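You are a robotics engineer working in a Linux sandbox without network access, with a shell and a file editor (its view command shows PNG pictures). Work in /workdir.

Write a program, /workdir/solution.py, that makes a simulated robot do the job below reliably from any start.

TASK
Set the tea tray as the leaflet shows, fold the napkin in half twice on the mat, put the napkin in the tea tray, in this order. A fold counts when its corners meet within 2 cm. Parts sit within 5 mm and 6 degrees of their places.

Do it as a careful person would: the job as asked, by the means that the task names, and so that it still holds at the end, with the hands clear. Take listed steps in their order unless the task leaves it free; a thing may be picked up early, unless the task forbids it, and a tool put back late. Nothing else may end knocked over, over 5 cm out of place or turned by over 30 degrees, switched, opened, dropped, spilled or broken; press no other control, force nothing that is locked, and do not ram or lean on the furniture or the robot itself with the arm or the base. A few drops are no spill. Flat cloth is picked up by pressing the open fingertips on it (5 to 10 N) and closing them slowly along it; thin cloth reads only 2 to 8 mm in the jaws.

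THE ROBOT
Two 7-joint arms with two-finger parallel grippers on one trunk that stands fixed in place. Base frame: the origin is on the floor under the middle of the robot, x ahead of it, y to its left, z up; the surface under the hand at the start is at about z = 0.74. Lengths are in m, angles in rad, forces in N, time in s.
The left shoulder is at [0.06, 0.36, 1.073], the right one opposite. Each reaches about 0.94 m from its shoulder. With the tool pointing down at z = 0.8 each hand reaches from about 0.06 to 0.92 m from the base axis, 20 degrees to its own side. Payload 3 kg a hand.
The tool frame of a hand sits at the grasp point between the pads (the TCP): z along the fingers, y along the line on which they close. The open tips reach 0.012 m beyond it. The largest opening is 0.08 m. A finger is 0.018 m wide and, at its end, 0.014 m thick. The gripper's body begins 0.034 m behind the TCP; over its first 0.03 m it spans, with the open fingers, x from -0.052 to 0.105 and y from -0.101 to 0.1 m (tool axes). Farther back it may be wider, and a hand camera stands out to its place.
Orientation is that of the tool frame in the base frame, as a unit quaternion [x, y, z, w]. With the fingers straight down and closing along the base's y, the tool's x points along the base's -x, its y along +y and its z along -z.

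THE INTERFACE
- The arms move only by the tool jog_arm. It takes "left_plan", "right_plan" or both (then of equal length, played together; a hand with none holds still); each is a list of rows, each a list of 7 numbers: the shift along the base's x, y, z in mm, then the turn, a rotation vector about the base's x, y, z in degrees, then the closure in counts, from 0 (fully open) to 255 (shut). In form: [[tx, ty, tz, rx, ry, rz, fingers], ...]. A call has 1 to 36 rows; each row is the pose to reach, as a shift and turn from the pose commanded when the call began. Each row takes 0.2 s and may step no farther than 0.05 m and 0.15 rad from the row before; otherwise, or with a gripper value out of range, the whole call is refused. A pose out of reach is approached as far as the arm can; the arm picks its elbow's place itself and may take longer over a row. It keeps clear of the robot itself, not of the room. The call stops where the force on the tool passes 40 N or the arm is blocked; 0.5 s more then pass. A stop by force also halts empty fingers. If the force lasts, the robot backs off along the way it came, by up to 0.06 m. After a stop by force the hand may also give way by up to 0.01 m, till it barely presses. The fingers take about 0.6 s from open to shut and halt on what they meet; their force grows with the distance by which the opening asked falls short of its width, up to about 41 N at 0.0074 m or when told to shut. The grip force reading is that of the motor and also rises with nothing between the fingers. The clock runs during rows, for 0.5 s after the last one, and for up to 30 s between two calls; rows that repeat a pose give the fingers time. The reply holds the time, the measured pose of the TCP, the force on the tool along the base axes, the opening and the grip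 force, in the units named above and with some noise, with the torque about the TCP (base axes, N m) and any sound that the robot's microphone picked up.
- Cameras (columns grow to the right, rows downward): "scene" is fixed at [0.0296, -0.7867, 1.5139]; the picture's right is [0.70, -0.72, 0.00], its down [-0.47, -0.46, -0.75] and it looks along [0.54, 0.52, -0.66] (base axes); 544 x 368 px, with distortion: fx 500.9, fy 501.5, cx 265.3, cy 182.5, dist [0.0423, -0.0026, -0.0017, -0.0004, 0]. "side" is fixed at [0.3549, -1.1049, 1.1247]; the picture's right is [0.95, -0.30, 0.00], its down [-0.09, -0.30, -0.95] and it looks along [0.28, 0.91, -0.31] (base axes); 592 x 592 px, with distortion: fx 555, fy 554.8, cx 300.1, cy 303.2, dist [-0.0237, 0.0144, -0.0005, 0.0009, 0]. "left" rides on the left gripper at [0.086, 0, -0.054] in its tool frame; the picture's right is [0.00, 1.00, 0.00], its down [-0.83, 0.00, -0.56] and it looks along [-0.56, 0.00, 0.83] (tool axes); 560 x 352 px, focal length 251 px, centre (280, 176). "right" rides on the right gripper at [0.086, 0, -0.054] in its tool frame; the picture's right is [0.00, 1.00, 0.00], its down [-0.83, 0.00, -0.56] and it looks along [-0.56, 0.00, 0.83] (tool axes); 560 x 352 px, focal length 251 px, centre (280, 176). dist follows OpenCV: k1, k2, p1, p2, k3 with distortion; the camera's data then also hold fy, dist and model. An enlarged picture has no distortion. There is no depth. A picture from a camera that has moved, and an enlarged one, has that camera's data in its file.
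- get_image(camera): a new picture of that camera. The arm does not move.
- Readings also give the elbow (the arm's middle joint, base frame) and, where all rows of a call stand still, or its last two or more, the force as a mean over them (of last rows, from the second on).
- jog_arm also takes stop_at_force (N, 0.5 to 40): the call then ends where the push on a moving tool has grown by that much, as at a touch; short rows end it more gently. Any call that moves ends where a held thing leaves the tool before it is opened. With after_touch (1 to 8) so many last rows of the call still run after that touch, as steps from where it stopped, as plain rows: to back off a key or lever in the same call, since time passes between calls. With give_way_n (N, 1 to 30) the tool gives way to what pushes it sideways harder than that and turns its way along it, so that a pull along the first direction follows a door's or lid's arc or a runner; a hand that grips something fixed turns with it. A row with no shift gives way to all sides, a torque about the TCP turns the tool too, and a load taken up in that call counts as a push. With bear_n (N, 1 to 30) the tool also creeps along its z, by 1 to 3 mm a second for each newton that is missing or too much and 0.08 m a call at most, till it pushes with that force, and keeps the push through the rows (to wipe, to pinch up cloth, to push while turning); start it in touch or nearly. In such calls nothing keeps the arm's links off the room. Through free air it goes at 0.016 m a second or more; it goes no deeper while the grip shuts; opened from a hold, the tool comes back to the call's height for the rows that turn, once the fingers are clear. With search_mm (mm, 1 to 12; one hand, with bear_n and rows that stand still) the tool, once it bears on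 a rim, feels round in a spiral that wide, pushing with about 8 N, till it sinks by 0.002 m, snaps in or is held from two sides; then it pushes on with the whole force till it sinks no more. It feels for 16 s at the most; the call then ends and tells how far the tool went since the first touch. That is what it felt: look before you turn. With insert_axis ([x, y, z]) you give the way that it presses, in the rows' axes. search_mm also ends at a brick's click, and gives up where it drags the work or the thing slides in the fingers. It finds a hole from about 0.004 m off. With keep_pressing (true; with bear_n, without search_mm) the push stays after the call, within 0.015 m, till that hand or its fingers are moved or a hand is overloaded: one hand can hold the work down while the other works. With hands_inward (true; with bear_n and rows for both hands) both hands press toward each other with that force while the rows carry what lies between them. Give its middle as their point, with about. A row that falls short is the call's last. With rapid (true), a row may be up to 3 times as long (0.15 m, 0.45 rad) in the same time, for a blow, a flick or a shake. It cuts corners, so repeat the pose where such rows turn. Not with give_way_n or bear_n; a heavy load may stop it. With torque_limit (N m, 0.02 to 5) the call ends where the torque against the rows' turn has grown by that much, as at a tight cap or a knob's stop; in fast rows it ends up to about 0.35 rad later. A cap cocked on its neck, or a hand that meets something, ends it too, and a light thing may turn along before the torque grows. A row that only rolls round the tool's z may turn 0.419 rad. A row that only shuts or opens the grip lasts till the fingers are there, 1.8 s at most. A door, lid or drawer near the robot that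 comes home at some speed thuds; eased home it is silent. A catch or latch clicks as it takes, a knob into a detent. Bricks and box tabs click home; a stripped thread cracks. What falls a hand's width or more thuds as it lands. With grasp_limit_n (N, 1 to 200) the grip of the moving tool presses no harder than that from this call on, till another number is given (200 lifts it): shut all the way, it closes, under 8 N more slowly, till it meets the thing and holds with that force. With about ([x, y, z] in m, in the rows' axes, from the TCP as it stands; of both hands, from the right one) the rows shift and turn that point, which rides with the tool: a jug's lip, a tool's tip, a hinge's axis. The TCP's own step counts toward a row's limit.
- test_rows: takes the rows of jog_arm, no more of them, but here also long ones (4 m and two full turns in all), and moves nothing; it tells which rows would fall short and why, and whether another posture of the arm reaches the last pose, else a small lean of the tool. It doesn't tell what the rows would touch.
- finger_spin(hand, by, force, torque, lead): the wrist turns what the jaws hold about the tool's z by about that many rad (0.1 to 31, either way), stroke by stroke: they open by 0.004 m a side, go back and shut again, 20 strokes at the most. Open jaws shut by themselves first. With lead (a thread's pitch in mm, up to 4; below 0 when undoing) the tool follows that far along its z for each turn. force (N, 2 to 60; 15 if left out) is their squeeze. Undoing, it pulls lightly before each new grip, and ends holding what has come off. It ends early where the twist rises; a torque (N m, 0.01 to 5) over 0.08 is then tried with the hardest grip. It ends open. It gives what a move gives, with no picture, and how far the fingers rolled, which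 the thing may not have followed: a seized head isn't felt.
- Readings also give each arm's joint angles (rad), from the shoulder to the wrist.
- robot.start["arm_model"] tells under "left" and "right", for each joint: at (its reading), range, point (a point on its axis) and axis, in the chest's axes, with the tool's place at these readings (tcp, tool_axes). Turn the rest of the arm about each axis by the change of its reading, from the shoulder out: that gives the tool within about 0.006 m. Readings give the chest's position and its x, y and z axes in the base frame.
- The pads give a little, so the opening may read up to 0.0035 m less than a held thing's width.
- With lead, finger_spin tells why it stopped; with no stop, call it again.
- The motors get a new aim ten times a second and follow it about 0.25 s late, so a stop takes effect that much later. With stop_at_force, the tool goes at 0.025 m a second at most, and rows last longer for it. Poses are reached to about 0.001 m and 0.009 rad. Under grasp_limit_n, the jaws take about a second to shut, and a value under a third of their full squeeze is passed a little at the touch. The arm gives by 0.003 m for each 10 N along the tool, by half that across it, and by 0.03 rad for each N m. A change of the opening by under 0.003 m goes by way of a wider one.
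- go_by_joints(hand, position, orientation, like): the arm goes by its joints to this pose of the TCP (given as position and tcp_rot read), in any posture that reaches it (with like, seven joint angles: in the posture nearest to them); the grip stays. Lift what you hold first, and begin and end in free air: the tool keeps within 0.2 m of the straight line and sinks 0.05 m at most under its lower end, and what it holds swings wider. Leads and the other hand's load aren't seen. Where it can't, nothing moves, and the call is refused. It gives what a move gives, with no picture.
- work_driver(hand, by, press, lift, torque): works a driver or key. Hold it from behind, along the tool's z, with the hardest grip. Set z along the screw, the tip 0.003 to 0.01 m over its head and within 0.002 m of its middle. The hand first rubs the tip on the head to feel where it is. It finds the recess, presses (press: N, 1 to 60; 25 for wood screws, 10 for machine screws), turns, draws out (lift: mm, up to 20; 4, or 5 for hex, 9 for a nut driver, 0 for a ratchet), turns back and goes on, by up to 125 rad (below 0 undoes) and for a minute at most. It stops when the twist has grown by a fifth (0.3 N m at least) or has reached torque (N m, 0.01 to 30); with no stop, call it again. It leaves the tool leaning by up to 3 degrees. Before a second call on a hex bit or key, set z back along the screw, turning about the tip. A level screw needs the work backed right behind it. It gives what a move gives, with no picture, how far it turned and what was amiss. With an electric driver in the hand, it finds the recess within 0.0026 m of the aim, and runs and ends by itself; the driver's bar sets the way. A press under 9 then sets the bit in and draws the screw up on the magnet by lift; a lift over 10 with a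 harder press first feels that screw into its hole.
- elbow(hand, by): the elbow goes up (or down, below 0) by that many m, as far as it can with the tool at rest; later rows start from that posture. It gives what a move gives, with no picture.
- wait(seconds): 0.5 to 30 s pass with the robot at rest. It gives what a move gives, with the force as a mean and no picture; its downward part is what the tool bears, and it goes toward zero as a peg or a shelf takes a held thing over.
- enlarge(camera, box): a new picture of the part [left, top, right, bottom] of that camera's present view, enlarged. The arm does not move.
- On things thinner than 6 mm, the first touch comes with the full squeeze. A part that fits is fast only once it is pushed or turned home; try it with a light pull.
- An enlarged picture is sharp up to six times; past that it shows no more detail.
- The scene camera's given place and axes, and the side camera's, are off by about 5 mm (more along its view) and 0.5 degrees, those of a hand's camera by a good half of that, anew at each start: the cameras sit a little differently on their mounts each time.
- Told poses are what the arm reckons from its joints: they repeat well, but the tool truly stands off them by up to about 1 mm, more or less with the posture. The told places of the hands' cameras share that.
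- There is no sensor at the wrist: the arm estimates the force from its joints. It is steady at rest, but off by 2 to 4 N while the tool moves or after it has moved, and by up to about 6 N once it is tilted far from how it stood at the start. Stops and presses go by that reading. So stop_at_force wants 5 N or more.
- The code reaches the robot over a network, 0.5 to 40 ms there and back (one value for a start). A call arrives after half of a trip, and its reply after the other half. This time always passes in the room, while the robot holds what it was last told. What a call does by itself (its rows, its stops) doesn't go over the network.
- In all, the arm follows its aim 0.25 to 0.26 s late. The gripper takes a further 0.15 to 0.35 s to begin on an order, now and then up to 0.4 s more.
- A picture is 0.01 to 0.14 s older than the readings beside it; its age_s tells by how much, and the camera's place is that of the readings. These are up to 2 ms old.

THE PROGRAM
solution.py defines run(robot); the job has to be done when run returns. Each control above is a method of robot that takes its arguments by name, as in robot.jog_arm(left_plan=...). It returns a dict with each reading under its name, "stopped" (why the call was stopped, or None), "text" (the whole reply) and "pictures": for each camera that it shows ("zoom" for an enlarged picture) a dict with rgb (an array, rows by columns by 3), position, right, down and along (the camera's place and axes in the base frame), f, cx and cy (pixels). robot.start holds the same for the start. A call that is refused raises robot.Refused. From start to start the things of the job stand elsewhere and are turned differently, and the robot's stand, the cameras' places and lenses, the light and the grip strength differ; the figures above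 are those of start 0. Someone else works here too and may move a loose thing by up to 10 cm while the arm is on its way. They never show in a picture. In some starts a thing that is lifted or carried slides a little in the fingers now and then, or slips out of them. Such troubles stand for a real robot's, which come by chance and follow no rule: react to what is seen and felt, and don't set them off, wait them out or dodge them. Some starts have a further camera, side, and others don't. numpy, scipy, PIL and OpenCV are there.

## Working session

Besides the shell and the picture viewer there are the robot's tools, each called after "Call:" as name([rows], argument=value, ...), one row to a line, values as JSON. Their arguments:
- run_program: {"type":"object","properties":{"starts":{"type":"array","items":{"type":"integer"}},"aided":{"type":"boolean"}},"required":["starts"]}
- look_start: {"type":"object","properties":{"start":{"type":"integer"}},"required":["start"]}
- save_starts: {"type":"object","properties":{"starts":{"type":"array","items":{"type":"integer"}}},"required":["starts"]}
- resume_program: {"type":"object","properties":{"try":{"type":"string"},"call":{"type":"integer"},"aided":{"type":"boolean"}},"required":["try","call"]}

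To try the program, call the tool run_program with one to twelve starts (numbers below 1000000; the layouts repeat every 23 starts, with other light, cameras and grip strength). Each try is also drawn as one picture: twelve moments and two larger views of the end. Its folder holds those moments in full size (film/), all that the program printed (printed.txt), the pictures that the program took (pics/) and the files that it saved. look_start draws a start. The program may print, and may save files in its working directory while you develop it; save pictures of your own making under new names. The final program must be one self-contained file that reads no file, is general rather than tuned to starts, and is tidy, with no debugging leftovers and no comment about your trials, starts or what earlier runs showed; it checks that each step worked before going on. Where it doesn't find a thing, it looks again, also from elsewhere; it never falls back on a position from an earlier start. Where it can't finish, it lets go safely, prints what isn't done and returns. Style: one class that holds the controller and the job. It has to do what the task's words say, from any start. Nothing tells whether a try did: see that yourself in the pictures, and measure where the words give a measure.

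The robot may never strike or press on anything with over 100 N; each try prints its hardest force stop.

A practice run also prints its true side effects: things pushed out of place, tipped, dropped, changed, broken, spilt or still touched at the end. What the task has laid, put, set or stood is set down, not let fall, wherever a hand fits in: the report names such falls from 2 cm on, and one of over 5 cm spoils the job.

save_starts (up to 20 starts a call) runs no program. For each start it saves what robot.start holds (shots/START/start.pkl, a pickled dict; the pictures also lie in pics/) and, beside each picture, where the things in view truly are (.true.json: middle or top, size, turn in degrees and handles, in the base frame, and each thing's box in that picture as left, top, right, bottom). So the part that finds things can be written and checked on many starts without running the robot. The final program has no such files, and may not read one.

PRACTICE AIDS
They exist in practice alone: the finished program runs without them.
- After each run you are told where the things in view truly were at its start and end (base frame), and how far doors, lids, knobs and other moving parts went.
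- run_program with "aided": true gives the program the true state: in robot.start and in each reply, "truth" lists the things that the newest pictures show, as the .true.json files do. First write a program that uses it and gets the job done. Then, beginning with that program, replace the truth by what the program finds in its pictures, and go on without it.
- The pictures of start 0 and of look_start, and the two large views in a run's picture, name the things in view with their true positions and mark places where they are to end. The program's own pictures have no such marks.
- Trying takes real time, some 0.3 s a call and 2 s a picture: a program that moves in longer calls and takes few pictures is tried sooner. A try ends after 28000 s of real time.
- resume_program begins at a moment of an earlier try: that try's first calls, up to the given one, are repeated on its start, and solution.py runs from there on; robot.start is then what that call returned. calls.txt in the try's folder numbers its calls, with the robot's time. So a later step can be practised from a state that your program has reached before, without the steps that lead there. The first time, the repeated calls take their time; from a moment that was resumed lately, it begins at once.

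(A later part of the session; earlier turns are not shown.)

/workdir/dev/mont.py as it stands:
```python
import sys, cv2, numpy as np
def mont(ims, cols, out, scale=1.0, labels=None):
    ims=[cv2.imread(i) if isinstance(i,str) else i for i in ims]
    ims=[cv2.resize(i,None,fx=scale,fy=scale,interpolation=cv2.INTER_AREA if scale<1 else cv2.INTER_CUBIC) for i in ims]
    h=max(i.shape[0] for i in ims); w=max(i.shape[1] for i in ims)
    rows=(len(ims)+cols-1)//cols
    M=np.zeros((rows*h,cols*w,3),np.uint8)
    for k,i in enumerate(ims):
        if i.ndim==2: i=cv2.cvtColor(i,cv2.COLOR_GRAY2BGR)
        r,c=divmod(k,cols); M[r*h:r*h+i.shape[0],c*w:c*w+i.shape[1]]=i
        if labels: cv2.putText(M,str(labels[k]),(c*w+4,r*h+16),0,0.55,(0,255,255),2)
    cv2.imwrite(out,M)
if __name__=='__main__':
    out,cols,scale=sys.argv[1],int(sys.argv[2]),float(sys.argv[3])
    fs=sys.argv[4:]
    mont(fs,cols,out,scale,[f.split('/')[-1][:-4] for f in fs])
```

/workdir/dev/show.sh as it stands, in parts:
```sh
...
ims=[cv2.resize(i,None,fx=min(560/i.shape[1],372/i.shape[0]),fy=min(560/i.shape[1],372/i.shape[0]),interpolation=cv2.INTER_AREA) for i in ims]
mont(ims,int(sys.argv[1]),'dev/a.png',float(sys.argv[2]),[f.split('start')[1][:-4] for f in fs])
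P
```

```bash
cd /workdir; cat dev/f0.py; echo ------; cat dev/f1.py; echo ------; cat dev/f2.py; echo -----; cat dev/t0.py; echo ----; cat dev/t1.py; ls dev/old
```

```text
class F(E):
    def ang(s,v): return np.degrees(np.arctan2(v[1],v[0]))
    def pin2(s,L,R,width=44,force=6,rows=6):
        g=int(255*(1-width/80)); A={'left':L,'right':R}
        s.go(**{h:[((a[0][0],a[0][1],max(.86,s.pos(h)[2])),a[1],g),((a[0][0],a[0][1],.80),)] for h,a in A.items()})
        for h,a in A.items():
            s.go(**{h:[((a[0][0],a[0][1],.769),)]})
            s.go(**{h:[((a[0][0],a[0][1],.745),)]},step=.005,stop_at_force=force)
            P,Q=s.pos(h),s.rot(h); sh=V(*a[2]) if len(a)>2 else V(0,0,0)
            s.play({h:[(P+sh*min(1,(i+1)/rows),Q,min(255,g+(255-g)*(i+1)/rows)) for i in range(rows+3)]},bear_n=force)
        s.log('pinched')
    def spread(s,h,w=44,force=4,shift=(0,0,0),rows=6):
        P=s.pos(h); s.go(**{h:[((P[0],P[1],.745),)]},step=.005,stop_at_force=5)
        P,Q=s.pos(h),s.rot(h); g=255*(1-w/80)
        s.play({h:[(P+V(*shift)*min(1,(i+1)/rows),Q,255+(g-255)*min(1,(i+1)/rows)) for i in range(rows+2)]},bear_n=force)
        s.log('spread',h)
    def rise(s,hs=('left','right'),dz=.08):
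        s.go(**{h:[(s.pos(h)+[0,0,dz],)] for h in hs},step=.025)
    def look(s,name):
        m=s.m; a,b=s.pos('left'),s.pos('right')
        s.go(left=[((a[0],a[1],max(a[2],.9)),),((.5,.42,1.05),ori(-45))],right=[((b[0],b[1],max(b[2],.9)),),((m[0]-.02,m[1]-.12,1.05),ori(0,-20,0),0)])
        p=s.zoom('right',s.box(m,.19,.25)); s.save(p,name); s.log(name,'right'); return p
    def touch(s,h,force=5):
        P=s.pos(h); s.go(**{h:[((P[0],P[1],min(P[2],.772)),)]}); s.go(**{h:[((P[0],P[1],.745),)]},step=.005,stop_at_force=force)
    def slide(s,L,R,force=4,g=200):
        A={h:a for h,a in (('left',L),('right',R)) if a}
        s.go(**{h:[((a[0][0],a[0][1],max(.86,s.pos(h)[2])),a[1],g),((a[0][0],a[0][1],.80),)] for h,a in A.items()})
        for h in A: s.touch(h)
        s.play({h:[(s.pos(h)+V(*a[2])*min(1,i/8),s.rot(h),g) for i in range(1,10)] for h,a in A.items()},bear_n=force)
        s.log('slid'); s.rise(tuple(A))
    def close(s,h,g,sh,force=6,rows=8):
        P,Q=s.pos(h),s.rot(h)
        s.play({h:[(P+V(*sh)*min(1,(i+1)/rows),Q,min(255,g+(255-g)*(i+1)/rows)) for i in range(rows+2)]},bear_n=force)
def roll(R,deg,toward):
    t=np.radians(toward); return Rot.from_rotvec(np.radians(deg)*V(np.sin(t),-np.cos(t),0))*R
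------
def run(robot):
    s=F(robot); m=s.m
    s.go(right=[((.5,-.25,1.05),ori(90))],left=[((.5,.4,1.05),ori(-90))])
    A,Bc=V(.655,.252,0),V(.673,-.073,0)
    w=52; 
    s.pin2((A-.02*U(95)-(w/2000-.002)*U(5),ori(-85),-w/2000*U(5)),(Bc+.02*U(84)-(w/2000-.002)*U(-6),ori(84),-w/2000*U(-6)),width=w)
    s.d=.145
    s.two((.58,.85),(.45,1.05),(.30,1.09),hold=3)
    s.log('hang'); s.save(s.zoom('scene',s.box([.3,.1,.9],.1,.18,.18)),'hang')
    s.two((.38,1.0),(.64,.765))
    s.spread('left',w,shift=(w/2000,0,0)); s.spread('right',w,shift=(w/2000,0,0)); s.rise()
    s.look('flat')
    C=s.C(); o=np.argsort(C[:,0]); near=sorted(o[:2],key=lambda i:-C[i,1]); far=sorted(o[2:],key=lambda i:-C[i,1])
    Q=[]
    for n,f,sg in zip(near,far,(1,-1)):
        e=C[f]-C[n]; e[2]=0; e/=np.linalg.norm(e); a=s.ang(e)
        Q.append((C[n]+.16*e+.022*U(a-90*sg),ori(a-90*sg)))
    s.go(right=[((.5,-.2,1.0),ori(90))],left=[((.5,.35,1.0),ori(-90))])
    s.pin2(*Q,width=62)
    s.d=.142
    x=s.pos('left')[0]
    s.two((x,.88),(x-.02,.93),(x-.10,.93),hold=3)
    s.log('hang'); s.save(s.zoom('scene',s.box([x-.1,.1,.85],.1,.18,.12)),'hang'); s.save(s.pic('left'),'hang')
    s.two((x-.02,.87),(x+.10,.765),speed=.08)
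    s.log('landed'); s.save(s.pic('left'),'land')
    s.play({h:[(s.pos(h),s.rot(h),255-i*20) for i in range(1,7)] for h in SH})
    s.save(s.pic('left'),'open')
    s.rise()
    s.look('fold1')
------
def run(robot):
    s=F(robot); m=s.m
    a=2.4; RL,RR=ori(-180+a,-14,a),ori(180+a,22,a); W={'left':44,'right':44}; G={h:255*(1-W[h]/80) for h in W}
    def shots(n):
        s.log(n); s.save(s.pic('right'),n)
    s.go(right=[((.42,-.1,.95),ori(90),G['right']),((.42,0,.92),RR),((.455,.084,.85),)],left=[((.6,.35,1.0),ori(-90),G['left']),((.6,.35,1.0),RL),((.65,.091,.87),)])
    xl,xr=.616,.4625
    s.go(left=[((xl,.091,.79),)],right=[((xr,.084,.79),)])
    for h in SH: s.touch(h,6)
    shots('down')
    s.play({h:[(s.pos(h),s.rot(h),min(255,G[h]+(255-G[h])*i/7)) for i in range(1,10)] for h in SH},bear_n=7,insert_axis=[0,0,-1])
    shots('pinched')
    if min(s.st[h+'_gripper_width'] for h in SH)<.0008 or s.st['stopped']: return
    y=.088; 
    def two(*w,**k): s.smooth(left=[((xl,y,z),RL) for y,z in w],right=[((xr,y-.006,z),RR) for y,z in w],**k)
    two((y,.90),(y-.02,.94),(y-.10,.94),speed=.07,hold=3); shots('hang')
    two((y-.04,.89),(y+.09,.785),(y+.14,.77),speed=.07); shots('landed')
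    s.play({h:[(s.pos(h)+[0,.002*i,0],s.rot(h),255-i*20) for i in range(1,7)] for h in SH})
    s.rise()
    s.go(left=[((.6,.35,.95),ori(-90))],right=[((.45,.05,.95),ori(90))])
    s.look('fold2')
-----
def carry(s,h,q,yaw,w,force=6,sh=(0,0,0)):
    g=255*(1-w/80); R=ori(yaw); d=U(90)
    s.go(**{h:[((q[0],q[1],.95),R,g),((q[0],q[1],.775),)]})
    s.go(**{h:[((q[0],q[1],.75),)]},step=.003,stop_at_force=force); s.save(s.pic(h),'down'); s.log('down',h)
    s.close(h,g,sh,force=force,rows=5)
    s.log('pinched',h); s.save(s.pic(h),'grip')
    P=s.pos(h)
    s.smooth(**{h:[(P+[0,0,.04],),(P-.05*d+[0,0,.14],),(P-.10*d+[0,0,.22],)]},speed=.07,hold=4)
    s.log('hang',h); s.save(s.zoom('scene',s.box(s.pos(h)-[0,0,.1],.13,.13,.13)),'hang')
    Q=s.pos(h); s.go(right=[((Q[0],Q[1]-.3,.95),ori(90,55,90))]); s.save(s.zoom('right',s.box(Q-[0,0,.1],.11,.11,.11)),'hang')
    s.go(right=[((.42,-.35,.95),ori(90))])
    s.smooth(**{h:[(P-.27*d+[0,0,.22],)]},hold=3)
    s.smooth(**{h:[(P-.26*d+[0,0,.18],),(P-.17*d+[0,0,.13],),(P-.04*d+[0,0,.03],),(P+[0,0,.008],)]},speed=.07)
    s.log('landed',h)
    P=s.pos(h); s.play({h:[(P-V(*sh)*i/6,s.rot(h),255-i*(255-g)/6) for i in range(1,7)]})
    s.rise((h,))
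----
def run(robot):
    s=F(robot); m=s.m
    s.pic('right'); s.go(right=[((.45,-.3,1.0),ori(45))])
    carry(s,'left',(.54,.238),2,36,sh=(0,-.018,0))
    s.look('moved')
e1.py
e2.py
e3.py
e4.py
e5.py
e6.py
e7.py
```

```bash
cd /workdir; python3 - <<'E'
import pickle,numpy as np,sys,cv2
sys.path.insert(0,'dev')
from mont import mont
for s in (0,1):
    D=pickle.load(open(f'runs/042_start{s}/D.pkl','rb'))
    ims=[cv2.cvtColor(d[2]['rgb'],cv2.COLOR_RGB2BGR) for d in D if d[0] not in('start','move')]
    lab=[d[0]+d[1] for d in D if d[0] not in('start','move')]
    mont(ims[:12],4,f'dev/m{s}.png',.8,lab)
    print(lab)
for t in D[0][1]['truth']: print(t)
E
```

```text
['s1left', 's1right', 's2left', 's2right', 's2scene', 'c1left', 'c1right', 'c2left', 'c2right', 't1left', 't1right', 't2left', 't2right', 't2left', 't2right', 't2left', 't2right', 't2left', 't2right']
['s1left', 's1right', 's2left', 's2right', 's2scene', 'c1left', 'c1right', 'c2left', 'c2right', 't1left', 't1right', 't2left', 't2right', 't2left', 't2right', 't2left', 't2right', 't2left', 't2right']
{'name': 'tea tray', 'centre': [0.684, 0.454, 0.751], 'size': [0.3, 0.28, 0.022], 'yaw': -78.0, 'tilt': 0, 'foot_top_z': [0.74, 0.762]}
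{'name': 'tea caddy', 'centre': [0.867, -0.374, 0.776], 'size': [0.055, 0.055, 0.073], 'yaw': -127.0, 'tilt': 0, 'foot_top_z': [0.74, 0.813]}
{'name': 'sugar tin', 'centre': [0.777, -0.448, 0.767], 'size': [0.051, 0.051, 0.055], 'yaw': 17.0, 'tilt': 0, 'foot_top_z': [0.74, 0.795]}
{'name': 'milk powder tin', 'centre': [0.691, -0.345, 0.765], 'size': [0.047, 0.047, 0.051], 'yaw': 46.0, 'tilt': 0, 'foot_top_z': [0.74, 0.791]}
{'name': 'enamel cup', 'centre': [0.564, -0.432, 0.771], 'size': [0.059, 0.058, 0.062], 'yaw': 130.0, 'tilt': 0, 'foot_top_z': [0.74, 0.802]}
{'name': 'napkin', 'centre': [0.728, -0.033, 0.761], 'corners': [[0.622, -0.106, 0.747], [0.829, -0.086, 0.759], [0.81, -0.007, 0.765], [0.603, 0.085, 0.745]], 'top_z': 0.809, 'own_corners': [[0.774, -0.114, 0.745], [0.736, -0.011, 0.744], [0.603, 0.085, 0.745], [0.727, -0.104, 0.744]], 'lies_open': 0.29}
{'name': 'mat', 'top': [0.73, -0.045, 0.743], 'size': [0.5, 0.37], 'yaw': 90.0}
{'name': 'tea tray', 'top': [0.676, 0.492, 0.746], 'size': [0.21, 0.266], 'yaw': -78.0}
{'name': 'tea tray leaflet', 'centre': [0.378, 0.017, 0.873], 'size': [0.42, 0.193, 0.265], 'yaw': 91.0, 'tilt': 0, 'foot_top_z': [0.74, 1.005]}
```

View /workdir/dev/m0.png

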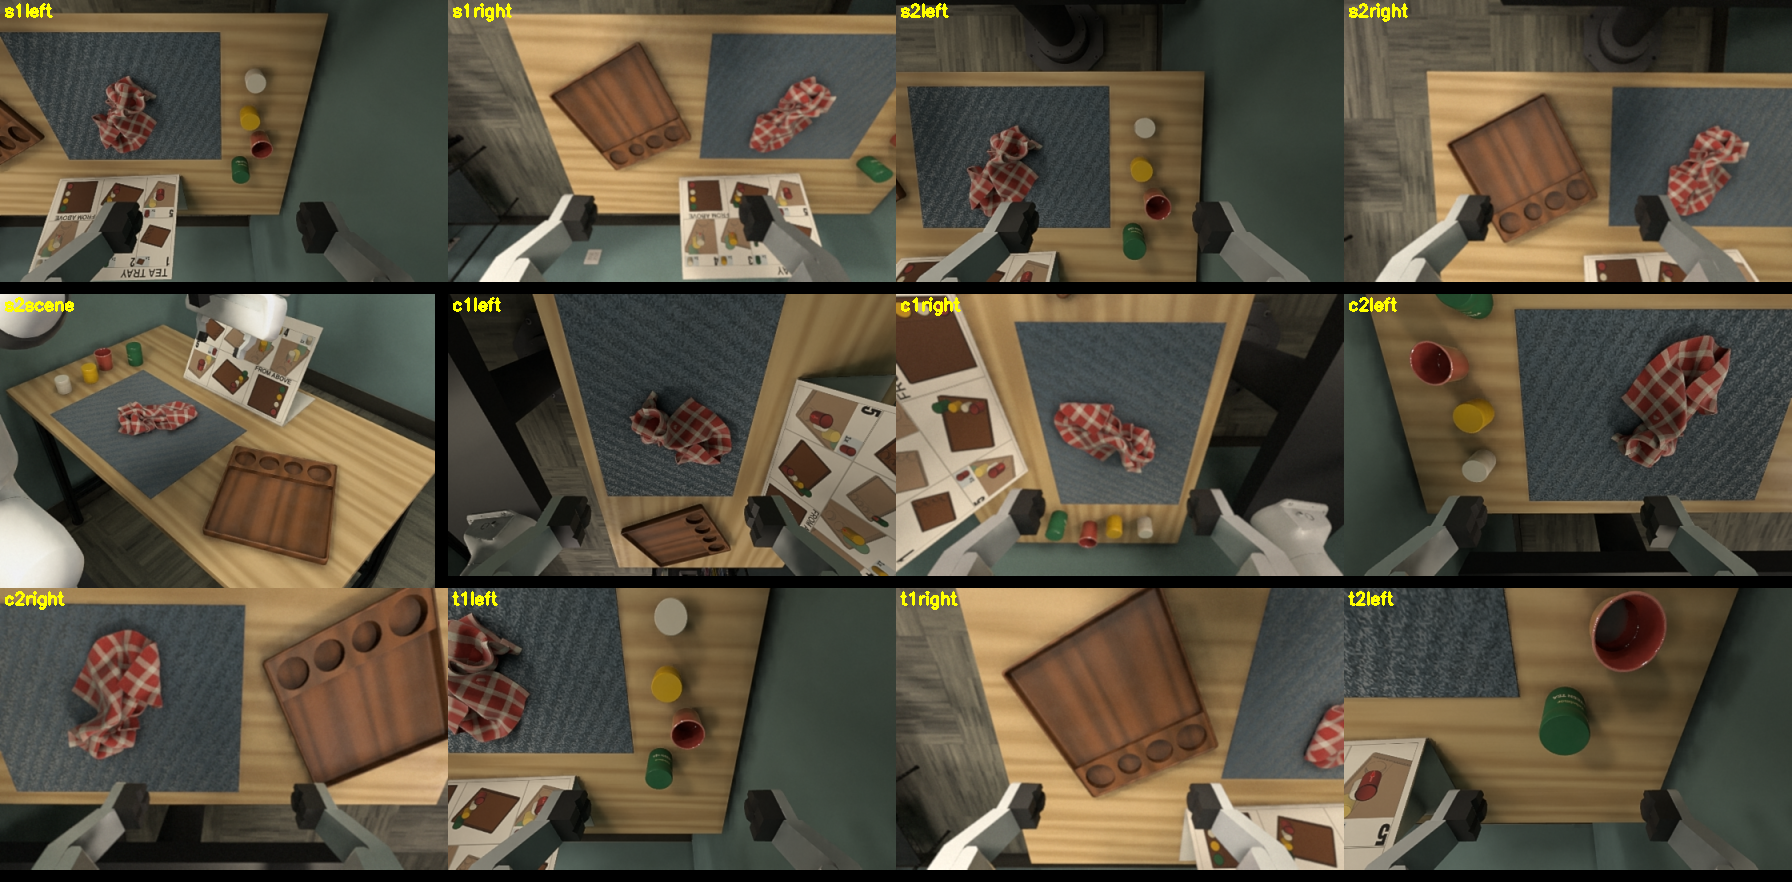

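View /workdir/dev/m1.png

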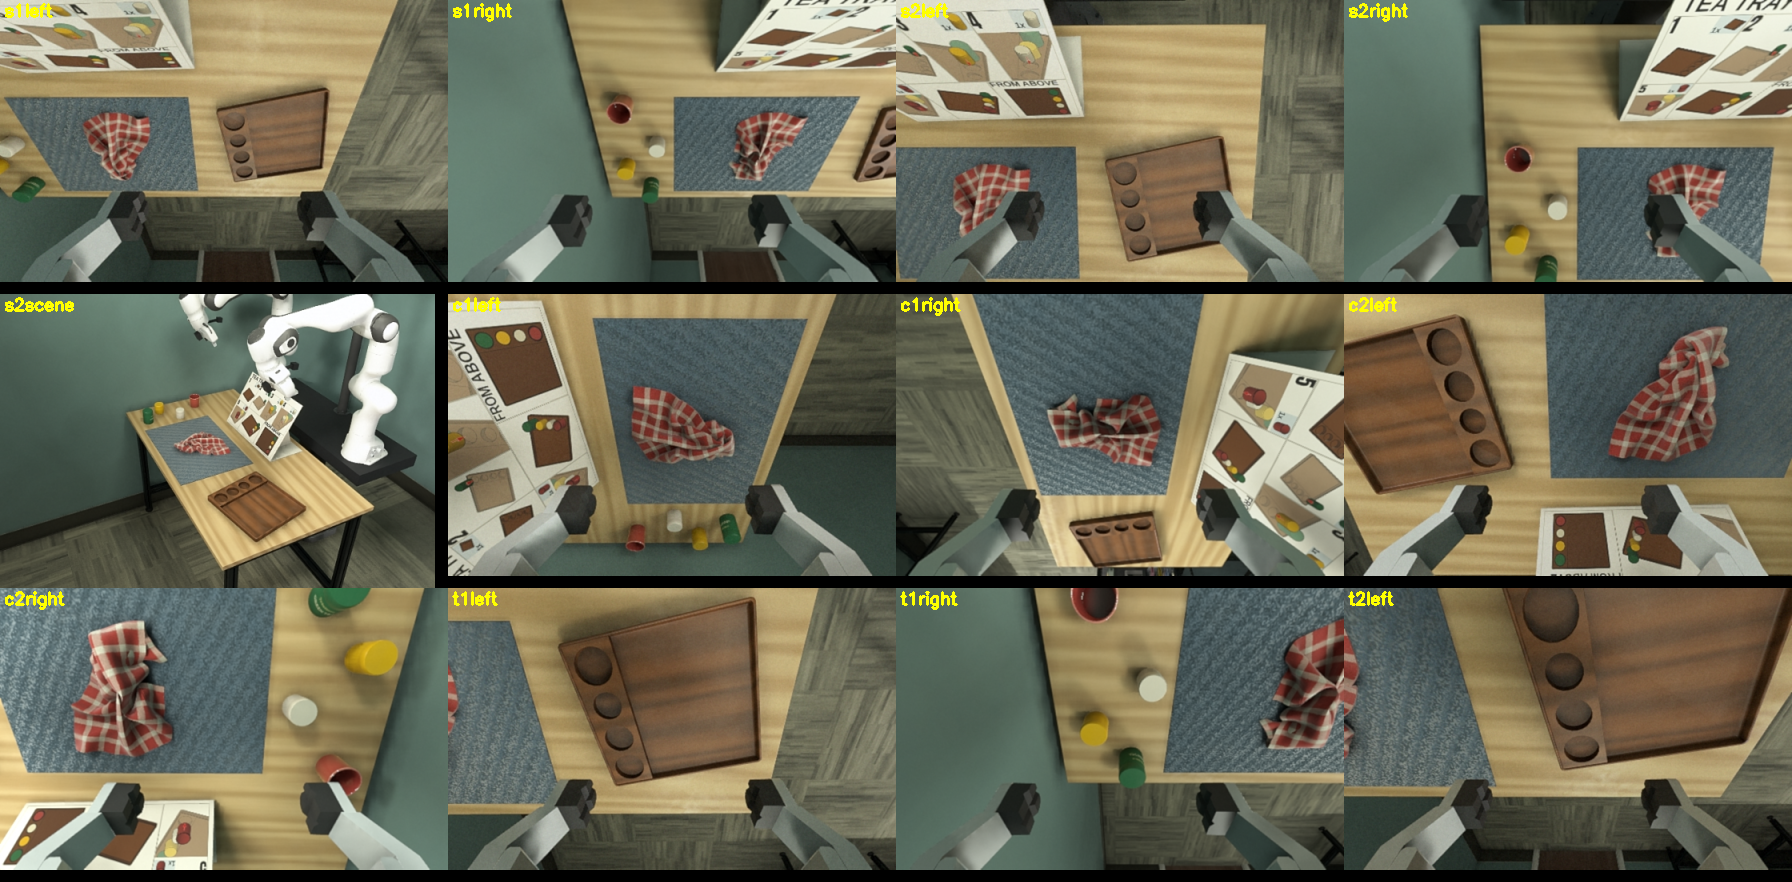

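```bash
cd /workdir; cat > dev/u.py <<'E'
import pickle,numpy as np,sys,cv2,glob,json
sys.path.insert(0,'/workdir/dev')
from mont import mont
np.set_printoptions(precision=4,suppress=True,linewidth=170)
def proj(p,P):
    d=np.asarray(P)-p['position']; z=d@np.array(p['along'])
    return np.stack([p['cx']+p['f']*(d@np.array(p['right']))/z,p['cy']+p.get('fy',p['f'])*(d@np.array(p['down']))/z],-1)
def rect(p,c,half,z=.744,res=.001):
    xs=c[0]+half[0]-np.arange(int(2*half[0]/res))*res; ys=c[1]+half[1]-np.arange(int(2*half[1]/res))*res
    X,Y=np.meshgrid(xs,ys,indexing='ij'); q=proj(p,np.stack([X,Y,X*0+z],-1)).astype(np.float32)-.5
    return cv2.remap(np.ascontiguousarray(p['rgb'][...,::-1]),q[...,0],q[...,1],cv2.INTER_LINEAR),X,Y
def loadD(s,run='042'):
    D=pickle.load(open(f'/workdir/runs/{run}_start{s}/D.pkl','rb'))
    T={}
    for t in D[0][1]['truth']: T[t['name']+('T' if 'top' in t else '')]=t
    P={}
    for d in D:
        if d[0] in('start','move'): continue
        P.setdefault(d[0]+d[1][0],[]).append(d[2])
        for t in d[3] or []: T.setdefault(t['name']+('T' if 'top' in t else ''),t)
    return D,T,P
GOOD=(0,1,5,10,13,15,16,19,20)
E
python3 - <<'E'
import sys; sys.path.insert(0,'dev')
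from u import *
ims=[]
for s in GOOD:
    D,T,P=loadD(s)
    sg=1 if T['tea caddy']['centre'][1]>0 else -1
    p=P['s2'+('l' if sg>0 else 'r')][0]
    im,X,Y=rect(p,(.6,.4*sg),(.45,.45),z=.74,res=.002)
    for y in np.arange(-.8,.81,.1):
        c=int((Y[0,0]-y)/.002); cv2.line(im,(c,0),(c,10),(0,255,255),1); cv2.putText(im,f'{y:.1f}',(c-10,440),0,.35,(0,255,255),1)
    ims.append(im)
    print(s,T['matT']['top'],[T[n]['centre'][:2] for n in('tea caddy','sugar tin','milk powder tin','enamel cup')],T['tea tray leaflet']['centre'],T['tea tray leaflet']['yaw'])
mont(ims,5,'dev/a.png',.85,GOOD)
E
for s in 3 11 15 17 20; do echo == $s; cat runs/042_start$s/printed.txt | cut -c1-220 | head -8; done
```

```text
0 [0.57, 0.045, 0.743] [[0.768, 0.355], [0.587, 0.372], [0.488, 0.379], [0.672, 0.409]] [0.925, -0.056, 0.873] -87.0
1 [0.73, -0.045, 0.743] [[0.867, -0.374], [0.777, -0.448], [0.691, -0.345], [0.564, -0.432]] [0.378, 0.017, 0.873] 91.0
5 [0.73, -0.045, 0.743] [[0.519, -0.362], [0.727, -0.33], [0.916, -0.387], [0.696, -0.436]] [0.393, -0.007, 0.873] 98.0
10 [0.67, 0.045, 0.743] [[0.859, 0.368], [0.7, 0.322], [0.553, 0.413], [0.709, 0.435]] [0.998, -0.202, 0.873] -94.0
13 [0.78, -0.145, 0.743] [[0.482, -0.402], [0.798, -0.507], [0.89, -0.506], [0.669, -0.447]] [0.439, 0.02, 0.873] 88.0
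15 [0.57, 0.045, 0.743] [[0.832, 0.212], [0.476, 0.47], [0.41, 0.349], [0.493, 0.38]] [0.912, -0.065, 0.873] -90.0
16 [0.73, -0.045, 0.743] [[0.543, -0.36], [0.873, -0.379], [0.638, -0.333], [0.726, -0.443]] [0.384, 0.138, 0.873] 88.0
19 [0.73, -0.195, 0.743] [[0.602, -0.6], [0.632, -0.511], [0.77, -0.599], [0.862, -0.587]] [0.373, -0.061, 0.873] 89.0
20 [0.73, -0.195, 0.743] [[0.829, -0.496], [0.895, -0.574], [0.754, -0.525], [0.79, -0.62]] [0.366, -0.138, 0.873] 89.0
== 3
stopped in row 2 (left hand): the arm was blocked (forearm on something outside); the commanded pose is now the measured one
Traceback (most recent call last):
  File "solution.py", line 49, in run
    s.move({ts:[pose(pk-[.03,0],.95-.025*k,-30*k*SIDE[ts])],o:[pose(t-[.04,0],.93)]}); s.shot('t2',*HANDS)
== 11
stopped in row 6 (left hand): the arm was blocked (forearm on something outside); the commanded pose is now the measured one
Traceback (most recent call last):
  File "solution.py", line 53, in run
    s.move({'left':[pose(*q)]})
== 15
stopped in row 11 (left hand): the force on the tool passed its limit at 40 N (the readings are from after the stop); the commanded pose is now the measured one
stopped in row 6 (left hand): the arm was blocked (forearm on something outside); the commanded pose is now the measured one
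== 17
stopped in row 5 (right hand): the force on the tool passed its limit at 40 N (the readings are from after the stop); the commanded pose is now the measured one
Traceback (most recent call last):
  File "solution.py", line 49, in run
    s.move({ts:[pose(pk-[.03,0],.95-.025*k,-30*k*SIDE[ts])],o:[pose(t-[.04,0],.93)]}); s.shot('t2',*HANDS)
== 20
stopped in row 5 (right hand): the force on the tool passed its limit at 40 N (the readings are from after the stop); the commanded pose is now the measured one
```

View /workdir/dev/a.png

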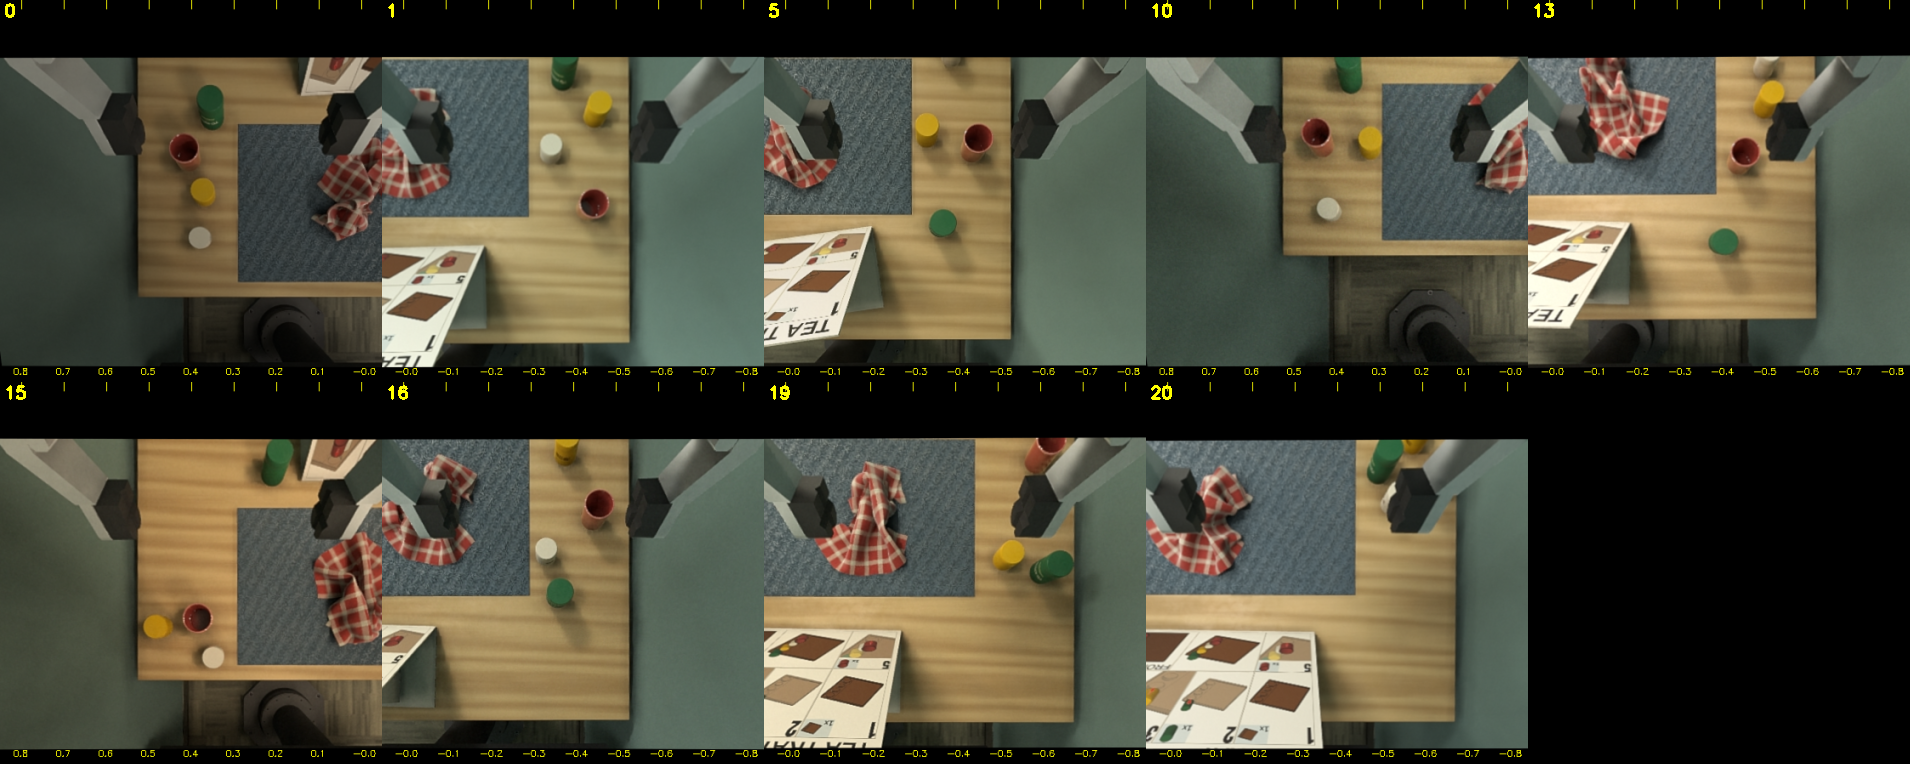

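```bash
cd /workdir; python3 - <<'E'
import sys; sys.path.insert(0,'dev')
from u import *
for s in (15,1):
    D,T,P=loadD(s)
    print('start',s)
    for h in('left','right'): print(h,D[0][1][h+'_elbow'],D[0][1][h+'_joint angles'])
    for d in D:
        if d[0]=='move':
            print(' | '.join(f"{np.round(d[1][h][:6],2).tolist()} e{np.round(d[2][h+'_elbow'],2).tolist()} q{np.round(d[2][h+'_joint angles'],2).tolist()}" for h in('left',)+(('right',) if s==1 else ())))
print(json.dumps(D[0][1]['arm_model']['left']))
E
for s in 3 11 17; do tail -3 runs/042_start$s/calls.txt | cut -c1-400; done; ls runs/042_start3 runs/042_start3/film
```

```text
start 15
left [0.0678, 0.348, 1.399] [0.267, -0.22, 0.115, 2.396, 0.03, 0.963, 0.361]
right [0.187, -0.3289, 1.372] [0.194, 0.159, 0.075, 2.032, -0.014, 0.951, 0.276]
[0.42, 0.3, 1.2, 0.0, 0.0, 0.0] e[-0.05, 0.38, 1.38] q[0.19, -0.62, -0.02, 2.33, -0.01, 1.43, 0.18]
[0.52, 0.32, 1.16, 0.0, -28.0, 0.0] e[0.15, 0.35, 1.39] q[0.17, 0.01, -0.09, 1.78, 0.03, 1.84, 0.08]
[0.57, 0.19, 1.08, -90.0, 0.0, 0.0] e[0.13, 0.34, 1.39] q[0.29, -0.03, 0.02, 2.09, 0.0, 1.09, -1.25]
[0.6, 0.21, 1.04, -180.0, 15.0, 0.0] e[0.13, 0.34, 1.39] q[0.3, -0.04, -0.02, 2.28, -0.12, 0.65, -2.78]
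[0.55, 0.33, 1.1, 0.0, 0.0, 0.0] e[0.08, 0.36, 1.4] q[0.02, -0.19, 0.04, 2.21, 0.01, 1.12, 0.06]
[0.49, 0.35, 1.05, 0.0, -5.0, 0.0] e[0.05, 0.36, 1.4] q[0.01, -0.28, 0.01, 2.41, 0.0, 1.09, 0.01]
[0.79, 0.21, 0.93, 0.0, 0.0, 0.0] e[0.34, 0.31, 1.24] q[0.15, 0.78, 0.07, 1.27, -0.05, 1.1, 0.22]
[0.44, 0.47, 0.93, 0.0, 0.0, 0.0] e[0.09, 0.37, 1.4] q[-0.14, -0.16, -0.08, 2.68, -0.02, 0.62, -0.22]
[0.37, 0.35, 0.93, 0.0, 0.0, 0.0] e[-0.02, 0.35, 1.39] q[-0.02, -0.5, 0.07, 2.98, 0.04, 0.66, 0.01]
[0.45, 0.38, 0.93, 0.0, 0.0, 0.0] e[0.08, 0.36, 1.4] q[-0.07, -0.21, 0.02, 2.72, 0.01, 0.63, -0.06]
[0.55, 0.35, 1.1, 0.0, 0.0, 0.0] e[0.08, 0.36, 1.4] q[-0.04, -0.19, 0.05, 2.21, 0.01, 1.13, 0.01]
[0.7, 0.14, 0.88, -90.0, 0.0, 0.0] e[0.31, 0.31, 1.28] q[0.12, 0.63, 0.25, 1.7, -0.2, 0.84, -1.13]
[0.72, 0.0, 0.88, -90.0, 10.0, -10.0] e[0.32, 0.27, 1.25] q[0.25, 0.76, 0.29, 1.55, -0.19, 0.62, -0.98]
[0.5, -0.2, 0.9, -45.0, 10.0, -12.0] e[0.22, 0.18, 1.29] q[0.8, 0.59, 0.11, 1.78, -0.13, 0.5, 0.2]
[0.45, 0.1, 1.22, -90.0, 0.0, 0.0] e[0.05, 0.36, 1.4] q[0.5, -0.29, 0.08, 2.0, 0.02, 1.43, -1.0]
[0.3, 0.2, 1.09, -90.0, 0.0, 0.0] e[-0.1, 0.43, 1.35] q[0.48, -0.81, 0.09, 2.7, 0.07, 1.25, -1.04]
[0.35, 0.0, 0.86, -180.0, 0.0, -20.0] e[0.12, 0.25, 1.37] q[1.16, 0.14, -0.19, 2.58, 1.08, 0.25, -3.2]
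[0.6, 0.2, 0.86, 80.0, 0.0, 0.0] e[0.19, 0.15, 1.28] q[1.32, 0.73, -1.06, 2.11, 0.88, 0.84, 1.11]
start 1
left [0.182, 0.3169, 1.3731] [0.278, 0.154, 0.098, 2.119, -0.019, 0.871, 0.386]
right [0.1529, -0.339, 1.3851] [0.147, 0.04, 0.087, 1.984, -0.003, 1.119, 0.236]
[0.42, 0.3, 1.2, 0.0, 0.0, 0.0] e[-0.05, 0.38, 1.38] q[0.19, -0.61, -0.02, 2.32, -0.01, 1.43, 0.18] | [0.42, -0.3, 1.2, 0.0, 0.0, 0.0] e[-0.05, -0.37, 1.38] q[0.12, -0.61, 0.03, 2.32, 0.02, 1.43, 0.14]
[0.52, 0.32, 1.16, 0.0, -28.0, 0.0] e[0.15, 0.35, 1.39] q[0.17, 0.02, -0.1, 1.77, 0.04, 1.84, 0.06] | [0.52, -0.32, 1.16, 0.0, -28.0, 0.0] e[0.14, -0.35, 1.39] q[0.1, 0.01, -0.03, 1.78, 0.04, 1.83, 0.07]
[0.68, 0.15, 1.08, -90.0, 0.0, 0.0] e[0.23, 0.31, 1.35] q[0.25, 0.32, 0.1, 1.62, -0.04, 1.2, -1.21] | [0.68, -0.19, 1.08, 90.0, 0.0, 0.0] e[0.22, -0.33, 1.35] q[0.15, 0.29, 0.13, 1.67, -0.04, 1.19, -1.28]
[0.71, 0.17, 1.04, -180.0, 15.0, 0.0] e[0.23, 0.33, 1.35] q[0.07, 0.31, 0.26, 1.83, -0.22, 0.78, -2.7] | [0.71, -0.21, 1.04, 180.0, 15.0, 0.0] e[0.22, -0.34, 1.36] q[-0.03, 0.27, 0.28, 1.88, -0.19, 0.75, -2.79]
[0.55, 0.33, 1.1, 0.0, 0.0, 0.0] e[0.08, 0.35, 1.4] q[-0.04, -0.19, 0.09, 2.21, 0.02, 1.12, 0.04] | [0.55, -0.33, 1.1, 0.0, 0.0, 0.0] e[0.08, -0.35, 1.4] q[-0.09, -0.2, 0.14, 2.21, 0.03, 1.12, 0.04]
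[0.64, 0.45, 1.02, 0.0, -10.0, 0.0] e[0.22, 0.38, 1.36] q[-0.14, 0.27, -0.01, 1.81, -0.03, 1.23, -0.14] | [0.66, -0.4, 1.05, 0.0, -5.0, 0.0] e[0.22, -0.37, 1.36] q[-0.14, 0.24, 0.09, 1.78, -0.03, 1.2, -0.05]
[0.68, 0.35, 0.95, 0.0, 0.0, 0.0] e[0.24, 0.36, 1.34] q[-0.02, 0.34, 0.05, 1.94, -0.02, 0.87, 0.04] | [0.83, -0.37, 0.93, 0.0, 0.0, 0.0] e[0.35, -0.37, 1.22] q[-0.07, 0.86, 0.08, 1.12, -0.06, 1.16, 0.01]
[0.68, 0.35, 0.92, -30.0, 0.0, 0.0] e[0.25, 0.37, 1.34] q[-0.09, 0.38, 0.12, 1.95, -0.06, 0.81, -0.46] | [0.74, -0.45, 0.93, 0.0, 0.0, 0.0] e[0.3, -0.4, 1.3] q[-0.18, 0.56, 0.07, 1.64, -0.04, 0.94, -0.1]
[0.68, 0.35, 0.9, -60.0, 0.0, 0.0] e[0.26, 0.38, 1.33] q[-0.16, 0.43, 0.2, 1.95, -0.11, 0.78, -0.95] | [0.65, -0.34, 0.93, 0.0, 0.0, 0.0] e[0.23, -0.36, 1.35] q[-0.08, 0.3, 0.11, 2.06, -0.05, 0.78, 0.06]
[0.68, 0.35, 0.88, -90.0, 0.0, 0.0] e[0.27, 0.38, 1.32] q[-0.21, 0.48, 0.24, 1.97, -0.17, 0.71, -1.44] | [0.52, -0.43, 0.93, 0.0, 0.0, 0.0] e[0.14, -0.37, 1.39] q[-0.19, -0.0, 0.04, 2.48, 0.0, 0.66, -0.16]
[0.55, 0.35, 1.1, 0.0, 0.0, 0.0] e[0.08, 0.35, 1.4] q[-0.16, -0.2, 0.18, 2.21, 0.04, 1.12, -0.0] | [0.55, -0.35, 1.1, 0.0, 0.0, 0.0] e[0.08, -0.35, 1.4] q[-0.11, -0.19, 0.12, 2.21, 0.02, 1.13, -0.0]
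[0.7, 0.14, 1.0, -90.0, 0.0, 0.0] e[0.27, 0.32, 1.32] q[0.04, 0.48, 0.35, 1.62, -0.18, 1.08, -1.14] | [0.55, -0.35, 1.1, 0.0, 0.0, 0.0] e[0.08, -0.35, 1.4] q[-0.11, -0.19, 0.12, 2.21, 0.02, 1.13, -0.0]
[0.7, 0.1, 0.88, -90.0, 0.0, 0.0] e[0.32, 0.3, 1.27] q[0.12, 0.68, 0.32, 1.62, -0.26, 0.88, -1.04] | [0.55, -0.35, 1.1, 0.0, 0.0, 0.0] e[0.08, -0.35, 1.4] q[-0.11, -0.19, 0.12, 2.21, 0.02, 1.13, -0.0]
[0.72, 0.0, 0.88, -90.0, 10.0, -10.0] e[0.33, 0.28, 1.25] q[0.21, 0.78, 0.34, 1.54, -0.26, 0.64, -0.95] | [0.55, -0.35, 1.1, 0.0, 0.0, 0.0] e[0.08, -0.35, 1.4] q[-0.11, -0.19, 0.12, 2.21, 0.02, 1.13, -0.0]
[0.76, 0.04, 0.88, -90.0, 20.0, -5.0] e[0.33, 0.27, 1.24] q[0.25, 0.78, 0.21, 1.54, -0.39, 0.5, -0.88] | [0.55, -0.35, 1.1, 0.0, 0.0, 0.0] e[0.08, -0.35, 1.4] q[-0.11, -0.19, 0.12, 2.21, 0.02, 1.13, -0.0]
[0.66, 0.1, 1.22, -90.0, 30.0, -10.0] e[0.13, 0.33, 1.39] q[0.08, -0.01, 0.34, 1.89, -0.09, 0.72, -1.1] | [0.55, -0.35, 1.1, 0.0, 0.0, 0.0] e[0.08, -0.35, 1.4] q[-0.11, -0.19, 0.12, 2.21, 0.02, 1.13, -0.0]
[0.62, 0.0, 0.9, -180.0, 0.0, -20.0] e[0.29, 0.32, 1.3] q[-0.01, 0.58, 0.58, 1.9, 0.02, 0.58, -2.7] | [0.55, -0.35, 1.1, 0.0, 0.0, 0.0] e[0.08, -0.35, 1.4] q[-0.11, -0.19, 0.12, 2.21, 0.02, 1.13, -0.0]
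[0.65, 0.2, 0.9, 80.0, 0.0, 0.0] e[0.24, 0.26, 1.33] q[0.68, 0.44, -0.44, 1.98, 0.26, 0.77, 1.5] | [0.55, -0.35, 1.1, 0.0, 0.0, 0.0] e[0.08, -0.35, 1.4] q[-0.11, -0.19, 0.12, 2.21, 0.02, 1.13, -0.0]
{"at": [0.27733, 0.15376, 0.09721, 2.11848, -0.01955, 0.8704, 0.38572], "range": [[-2.86234, 2.86234], [-1.72788, 1.72788], [-2.86234, 2.86234], [0.10472, 3.03687], [-2.86234, 2.86234], [-0.57596, 3.12414], [-3.64774, 2.07694]], "point": [[0.06, 0.36, 0.0], [0.06, 0.36, 0.0], [0.1065, 0.3468, 0.3123], [0.1824, 0.3168, 0.2997], [0.5042, 0.1878, 0.1152], [0.5042, 0.1878, 0.1152], [0.5857, 0.1547, 0.0082]], "axis": [[0.0, 0.0, -1.0], [0.2738, 0.9618, 0.0], [-0.1472, 0.0419, -0.9882], [0.3647, 0.931, -0.0149], [-0.7083, 0.2878, 0.6446], [0.3764, 0.9265, 0.0], [0.0001, -0.0001, 1.0]], "slides": [false, false, false, false, false, false, false], "tcp": [0.5857, 0.1547, -0.0918], "tool_axes": [[-1.0, 0.0002, 0.0001], [0.0002, 1.0, 0.0001], [-0.0001, 0.0001, -1.0]]}
21 25.1 s jog_arm
22 25.1 s get_image
23 25.6 s get_image
33 40.3 s jog_arm
34 43.4 s jog_arm
35 45.9 s jog_arm
24 27.4 s jog_arm
25 27.4 s get_image
26 27.4 s get_image
runs/042_start3:
calls.txt
film
film.png
pics
printed.txt
solution.py

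runs/042_start3/film:
00_0s.png
01_5s.png
02_5s.png
03_5s.png
04_5s.png
05_13s.png
06_13s.png
07_18s.png
08_18s.png
09_24s.png
10_24s.png
11_26s.png
```

View /workdir/runs/042_start11/film.png

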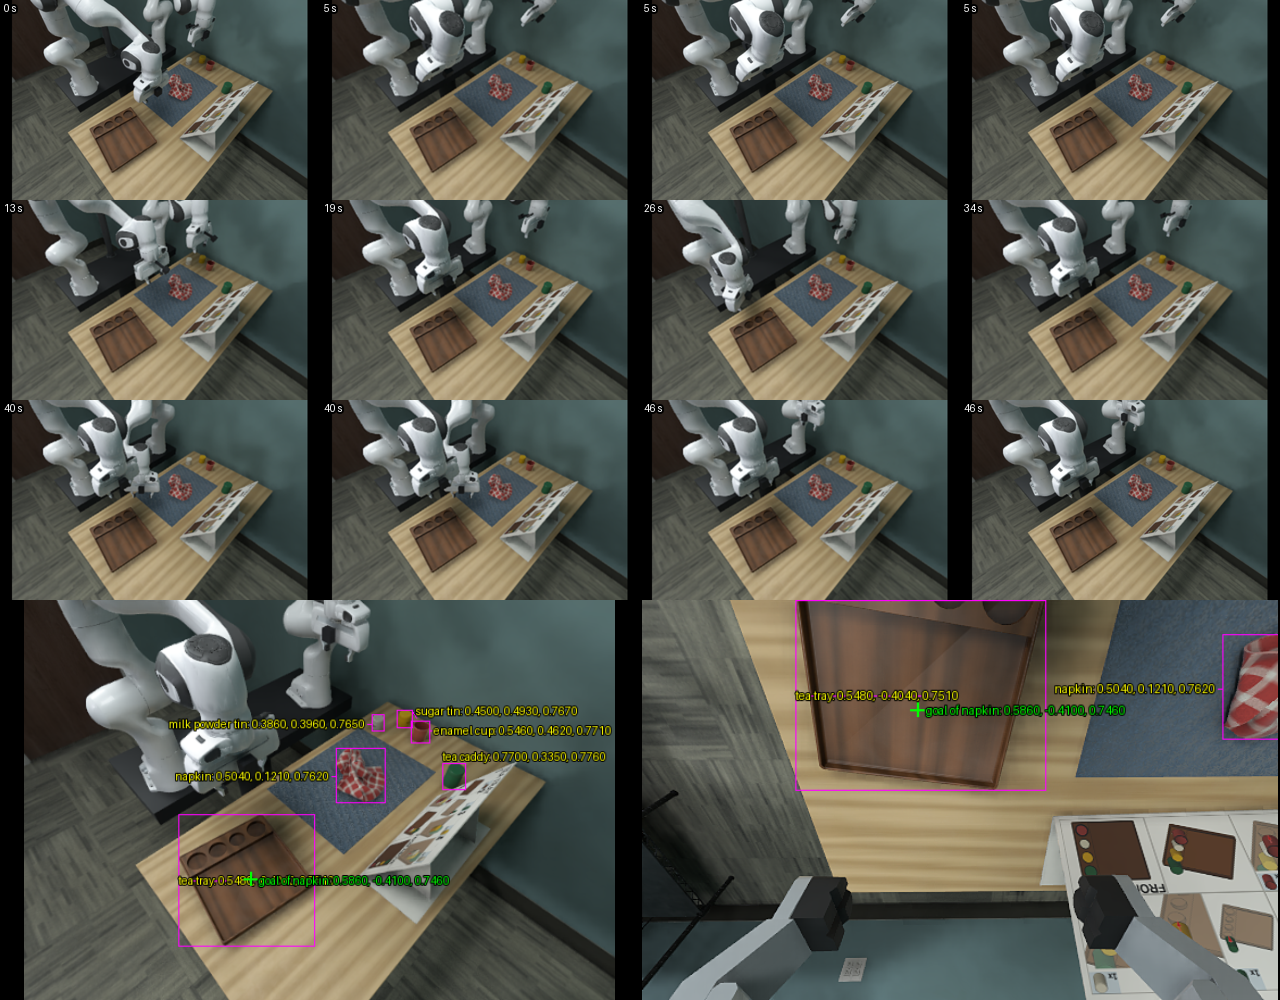

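```bash
cd /workdir; python3 - <<'E'
import sys; sys.path.insert(0,'dev')
from u import *
for s in (15,20):
    D,T,P=loadD(s)
    for d in D:
        if d[0]=='move':
            for h in('left','right'):
                e=np.linalg.norm(d[1][h][:3]-d[2][h+'_position'])
                if e>.003: print(s,h,d[1][h],d[2][h+'_position'],d[2][h+'_force'],d[2]['text'][:600])
E
```

```text
15 left [ 0.436  0.47   0.93   0.     0.     0.    80.   ] [0.4634, 0.4487, 0.9287] [2.6, -1.0, 0.8] time: 23.8
left_position: [0.4634, 0.4487, 0.9287]
left_tcp_rot: [0.006, 1.0, 0.0, 0.004]
left_force: [2.6, -1.0, 0.8]
left_torque: [0.15, 0.25, -0.15]
left_gripper_width: 0.08
left_finger_force: 0.0
left_joint angles: [-0.138, -0.159, -0.082, 2.676, -0.019, 0.616, -0.216]
left_elbow: [0.0899, 0.3709, 1.3979]
right_position: [0.4802, -0.3715, 0.9258]
right_tcp_rot: [-0.239, 0.971, 0.002, -0.005]
right_force: [-2.3, -1.3, 1.8]
right_torque: [0.06, -0.26, 0.06]
right_gripper_width: 0.08
right_finger_force: 0.1
right_joint angles: [-0.014, -0.124, -0.014, 2.641, -0.003, 0.635, -0.508]
right_elbow
15 left [  0.3    0.2    1.09 -90.     0.     0.    80.  ] [0.3152, 0.1889, 1.1009] [2.9, 0.0, 0.7] time: 43.7
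left_position: [0.3152, 0.1889, 1.1009]
left_tcp_rot: [0.707, 0.707, 0.001, -0.002]
left_force: [2.9, 0.0, 0.7]
left_torque: [0.01, 0.34, -0.15]
left_gripper_width: 0.08
left_finger_force: 0.0
left_joint angles: [0.483, -0.808, 0.093, 2.697, 0.066, 1.255, -1.044]
left_elbow: [-0.0951, 0.433, 1.351]
right_position: [0.5502, -0.3494, 1.0999]
right_tcp_rot: [-0.001, 1.0, 0.002, 0.001]
right_force: [-2.2, -0.7, 3.2]
right_torque: [0.03, -0.26, 0.03]
right_gripper_width: 0.08
right_finger_force: 0.1
right_joint angles: [-0.044, -0.194, 0.059, 2.213, 0.017, 1.121, 0.007]
right_elbow: [0.0
20 right [ 0.855 -0.574  0.93   0.     0.     0.    80.   ] [0.8407, -0.5572, 0.9286] [-0.1, -0.1, 1.9] time: 24.0
left_position: [0.7817, 0.3321, 0.9249]
left_tcp_rot: [0.259, 0.966, 0.003, 0.001]
left_force: [-1.0, 0.5, 2.3]
left_torque: [-0.05, -0.12, -0.01]
left_gripper_width: 0.08
left_finger_force: 0.0
left_joint angles: [0.066, 0.688, -0.035, 1.442, 0.021, 1.011, -0.496]
left_elbow: [0.324, 0.3451, 1.2647]
right_position: [0.8407, -0.5572, 0.9286]
right_tcp_rot: [-0.002, 1.0, 0.001, 0.002]
right_force: [-0.1, -0.1, 1.9]
right_torque: [0.05, 0.01, 0.12]
right_gripper_width: 0.08
right_finger_force: 0.1
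right_joint angles: [-0.286, 1.22, 0.136, 0.487, -0.127, 1.436, -0.225]
right_elbow: [0.
20 left [  0.7821   0.3326   0.875  -90.       0.       0.      80.    ] [0.7815, 0.3328, 0.8791] [-0.6, 1.1, 0.1] time: 27.3
left_position: [0.7815, 0.3328, 0.8791]
left_tcp_rot: [0.668, 0.744, 0.001, -0.001]
left_force: [-0.6, 1.1, 0.1]
left_torque: [-0.1, -0.24, -0.22]
left_gripper_width: 0.08
left_finger_force: 0.0
left_joint angles: [-0.066, 0.756, 0.134, 1.452, -0.115, 0.941, -1.361]
left_elbow: [0.336, 0.3669, 1.2469]
right_position: [0.7427, -0.5993, 0.9301]
right_tcp_rot: [0.003, 1.0, 0.0, -0.003]
right_force: [0.2, 0.5, 2.7]
right_torque: [-0.1, -0.03, -0.01]
right_gripper_width: 0.08
right_finger_force: 0.0
right_joint angles: [-0.382, 0.691, 0.061, 1.419, -0.047, 1.038, -0.307]
right_elbow: [0.
20 right [ 0.75 -0.62  0.93  0.    0.    0.   80.  ] [0.7427, -0.5993, 0.9301] [0.2, 0.5, 2.7] time: 27.3
left_position: [0.7815, 0.3328, 0.8791]
left_tcp_rot: [0.668, 0.744, 0.001, -0.001]
left_force: [-0.6, 1.1, 0.1]
left_torque: [-0.1, -0.24, -0.22]
left_gripper_width: 0.08
left_finger_force: 0.0
left_joint angles: [-0.066, 0.756, 0.134, 1.452, -0.115, 0.941, -1.361]
left_elbow: [0.336, 0.3669, 1.2469]
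right_position: [0.7427, -0.5993, 0.9301]
right_tcp_rot: [0.003, 1.0, 0.0, -0.003]
right_force: [0.2, 0.5, 2.7]
right_torque: [-0.1, -0.03, -0.01]
right_gripper_width: 0.08
right_finger_force: 0.0
right_joint angles: [-0.382, 0.691, 0.061, 1.419, -0.047, 1.038, -0.307]
right_elbow: [0.
```

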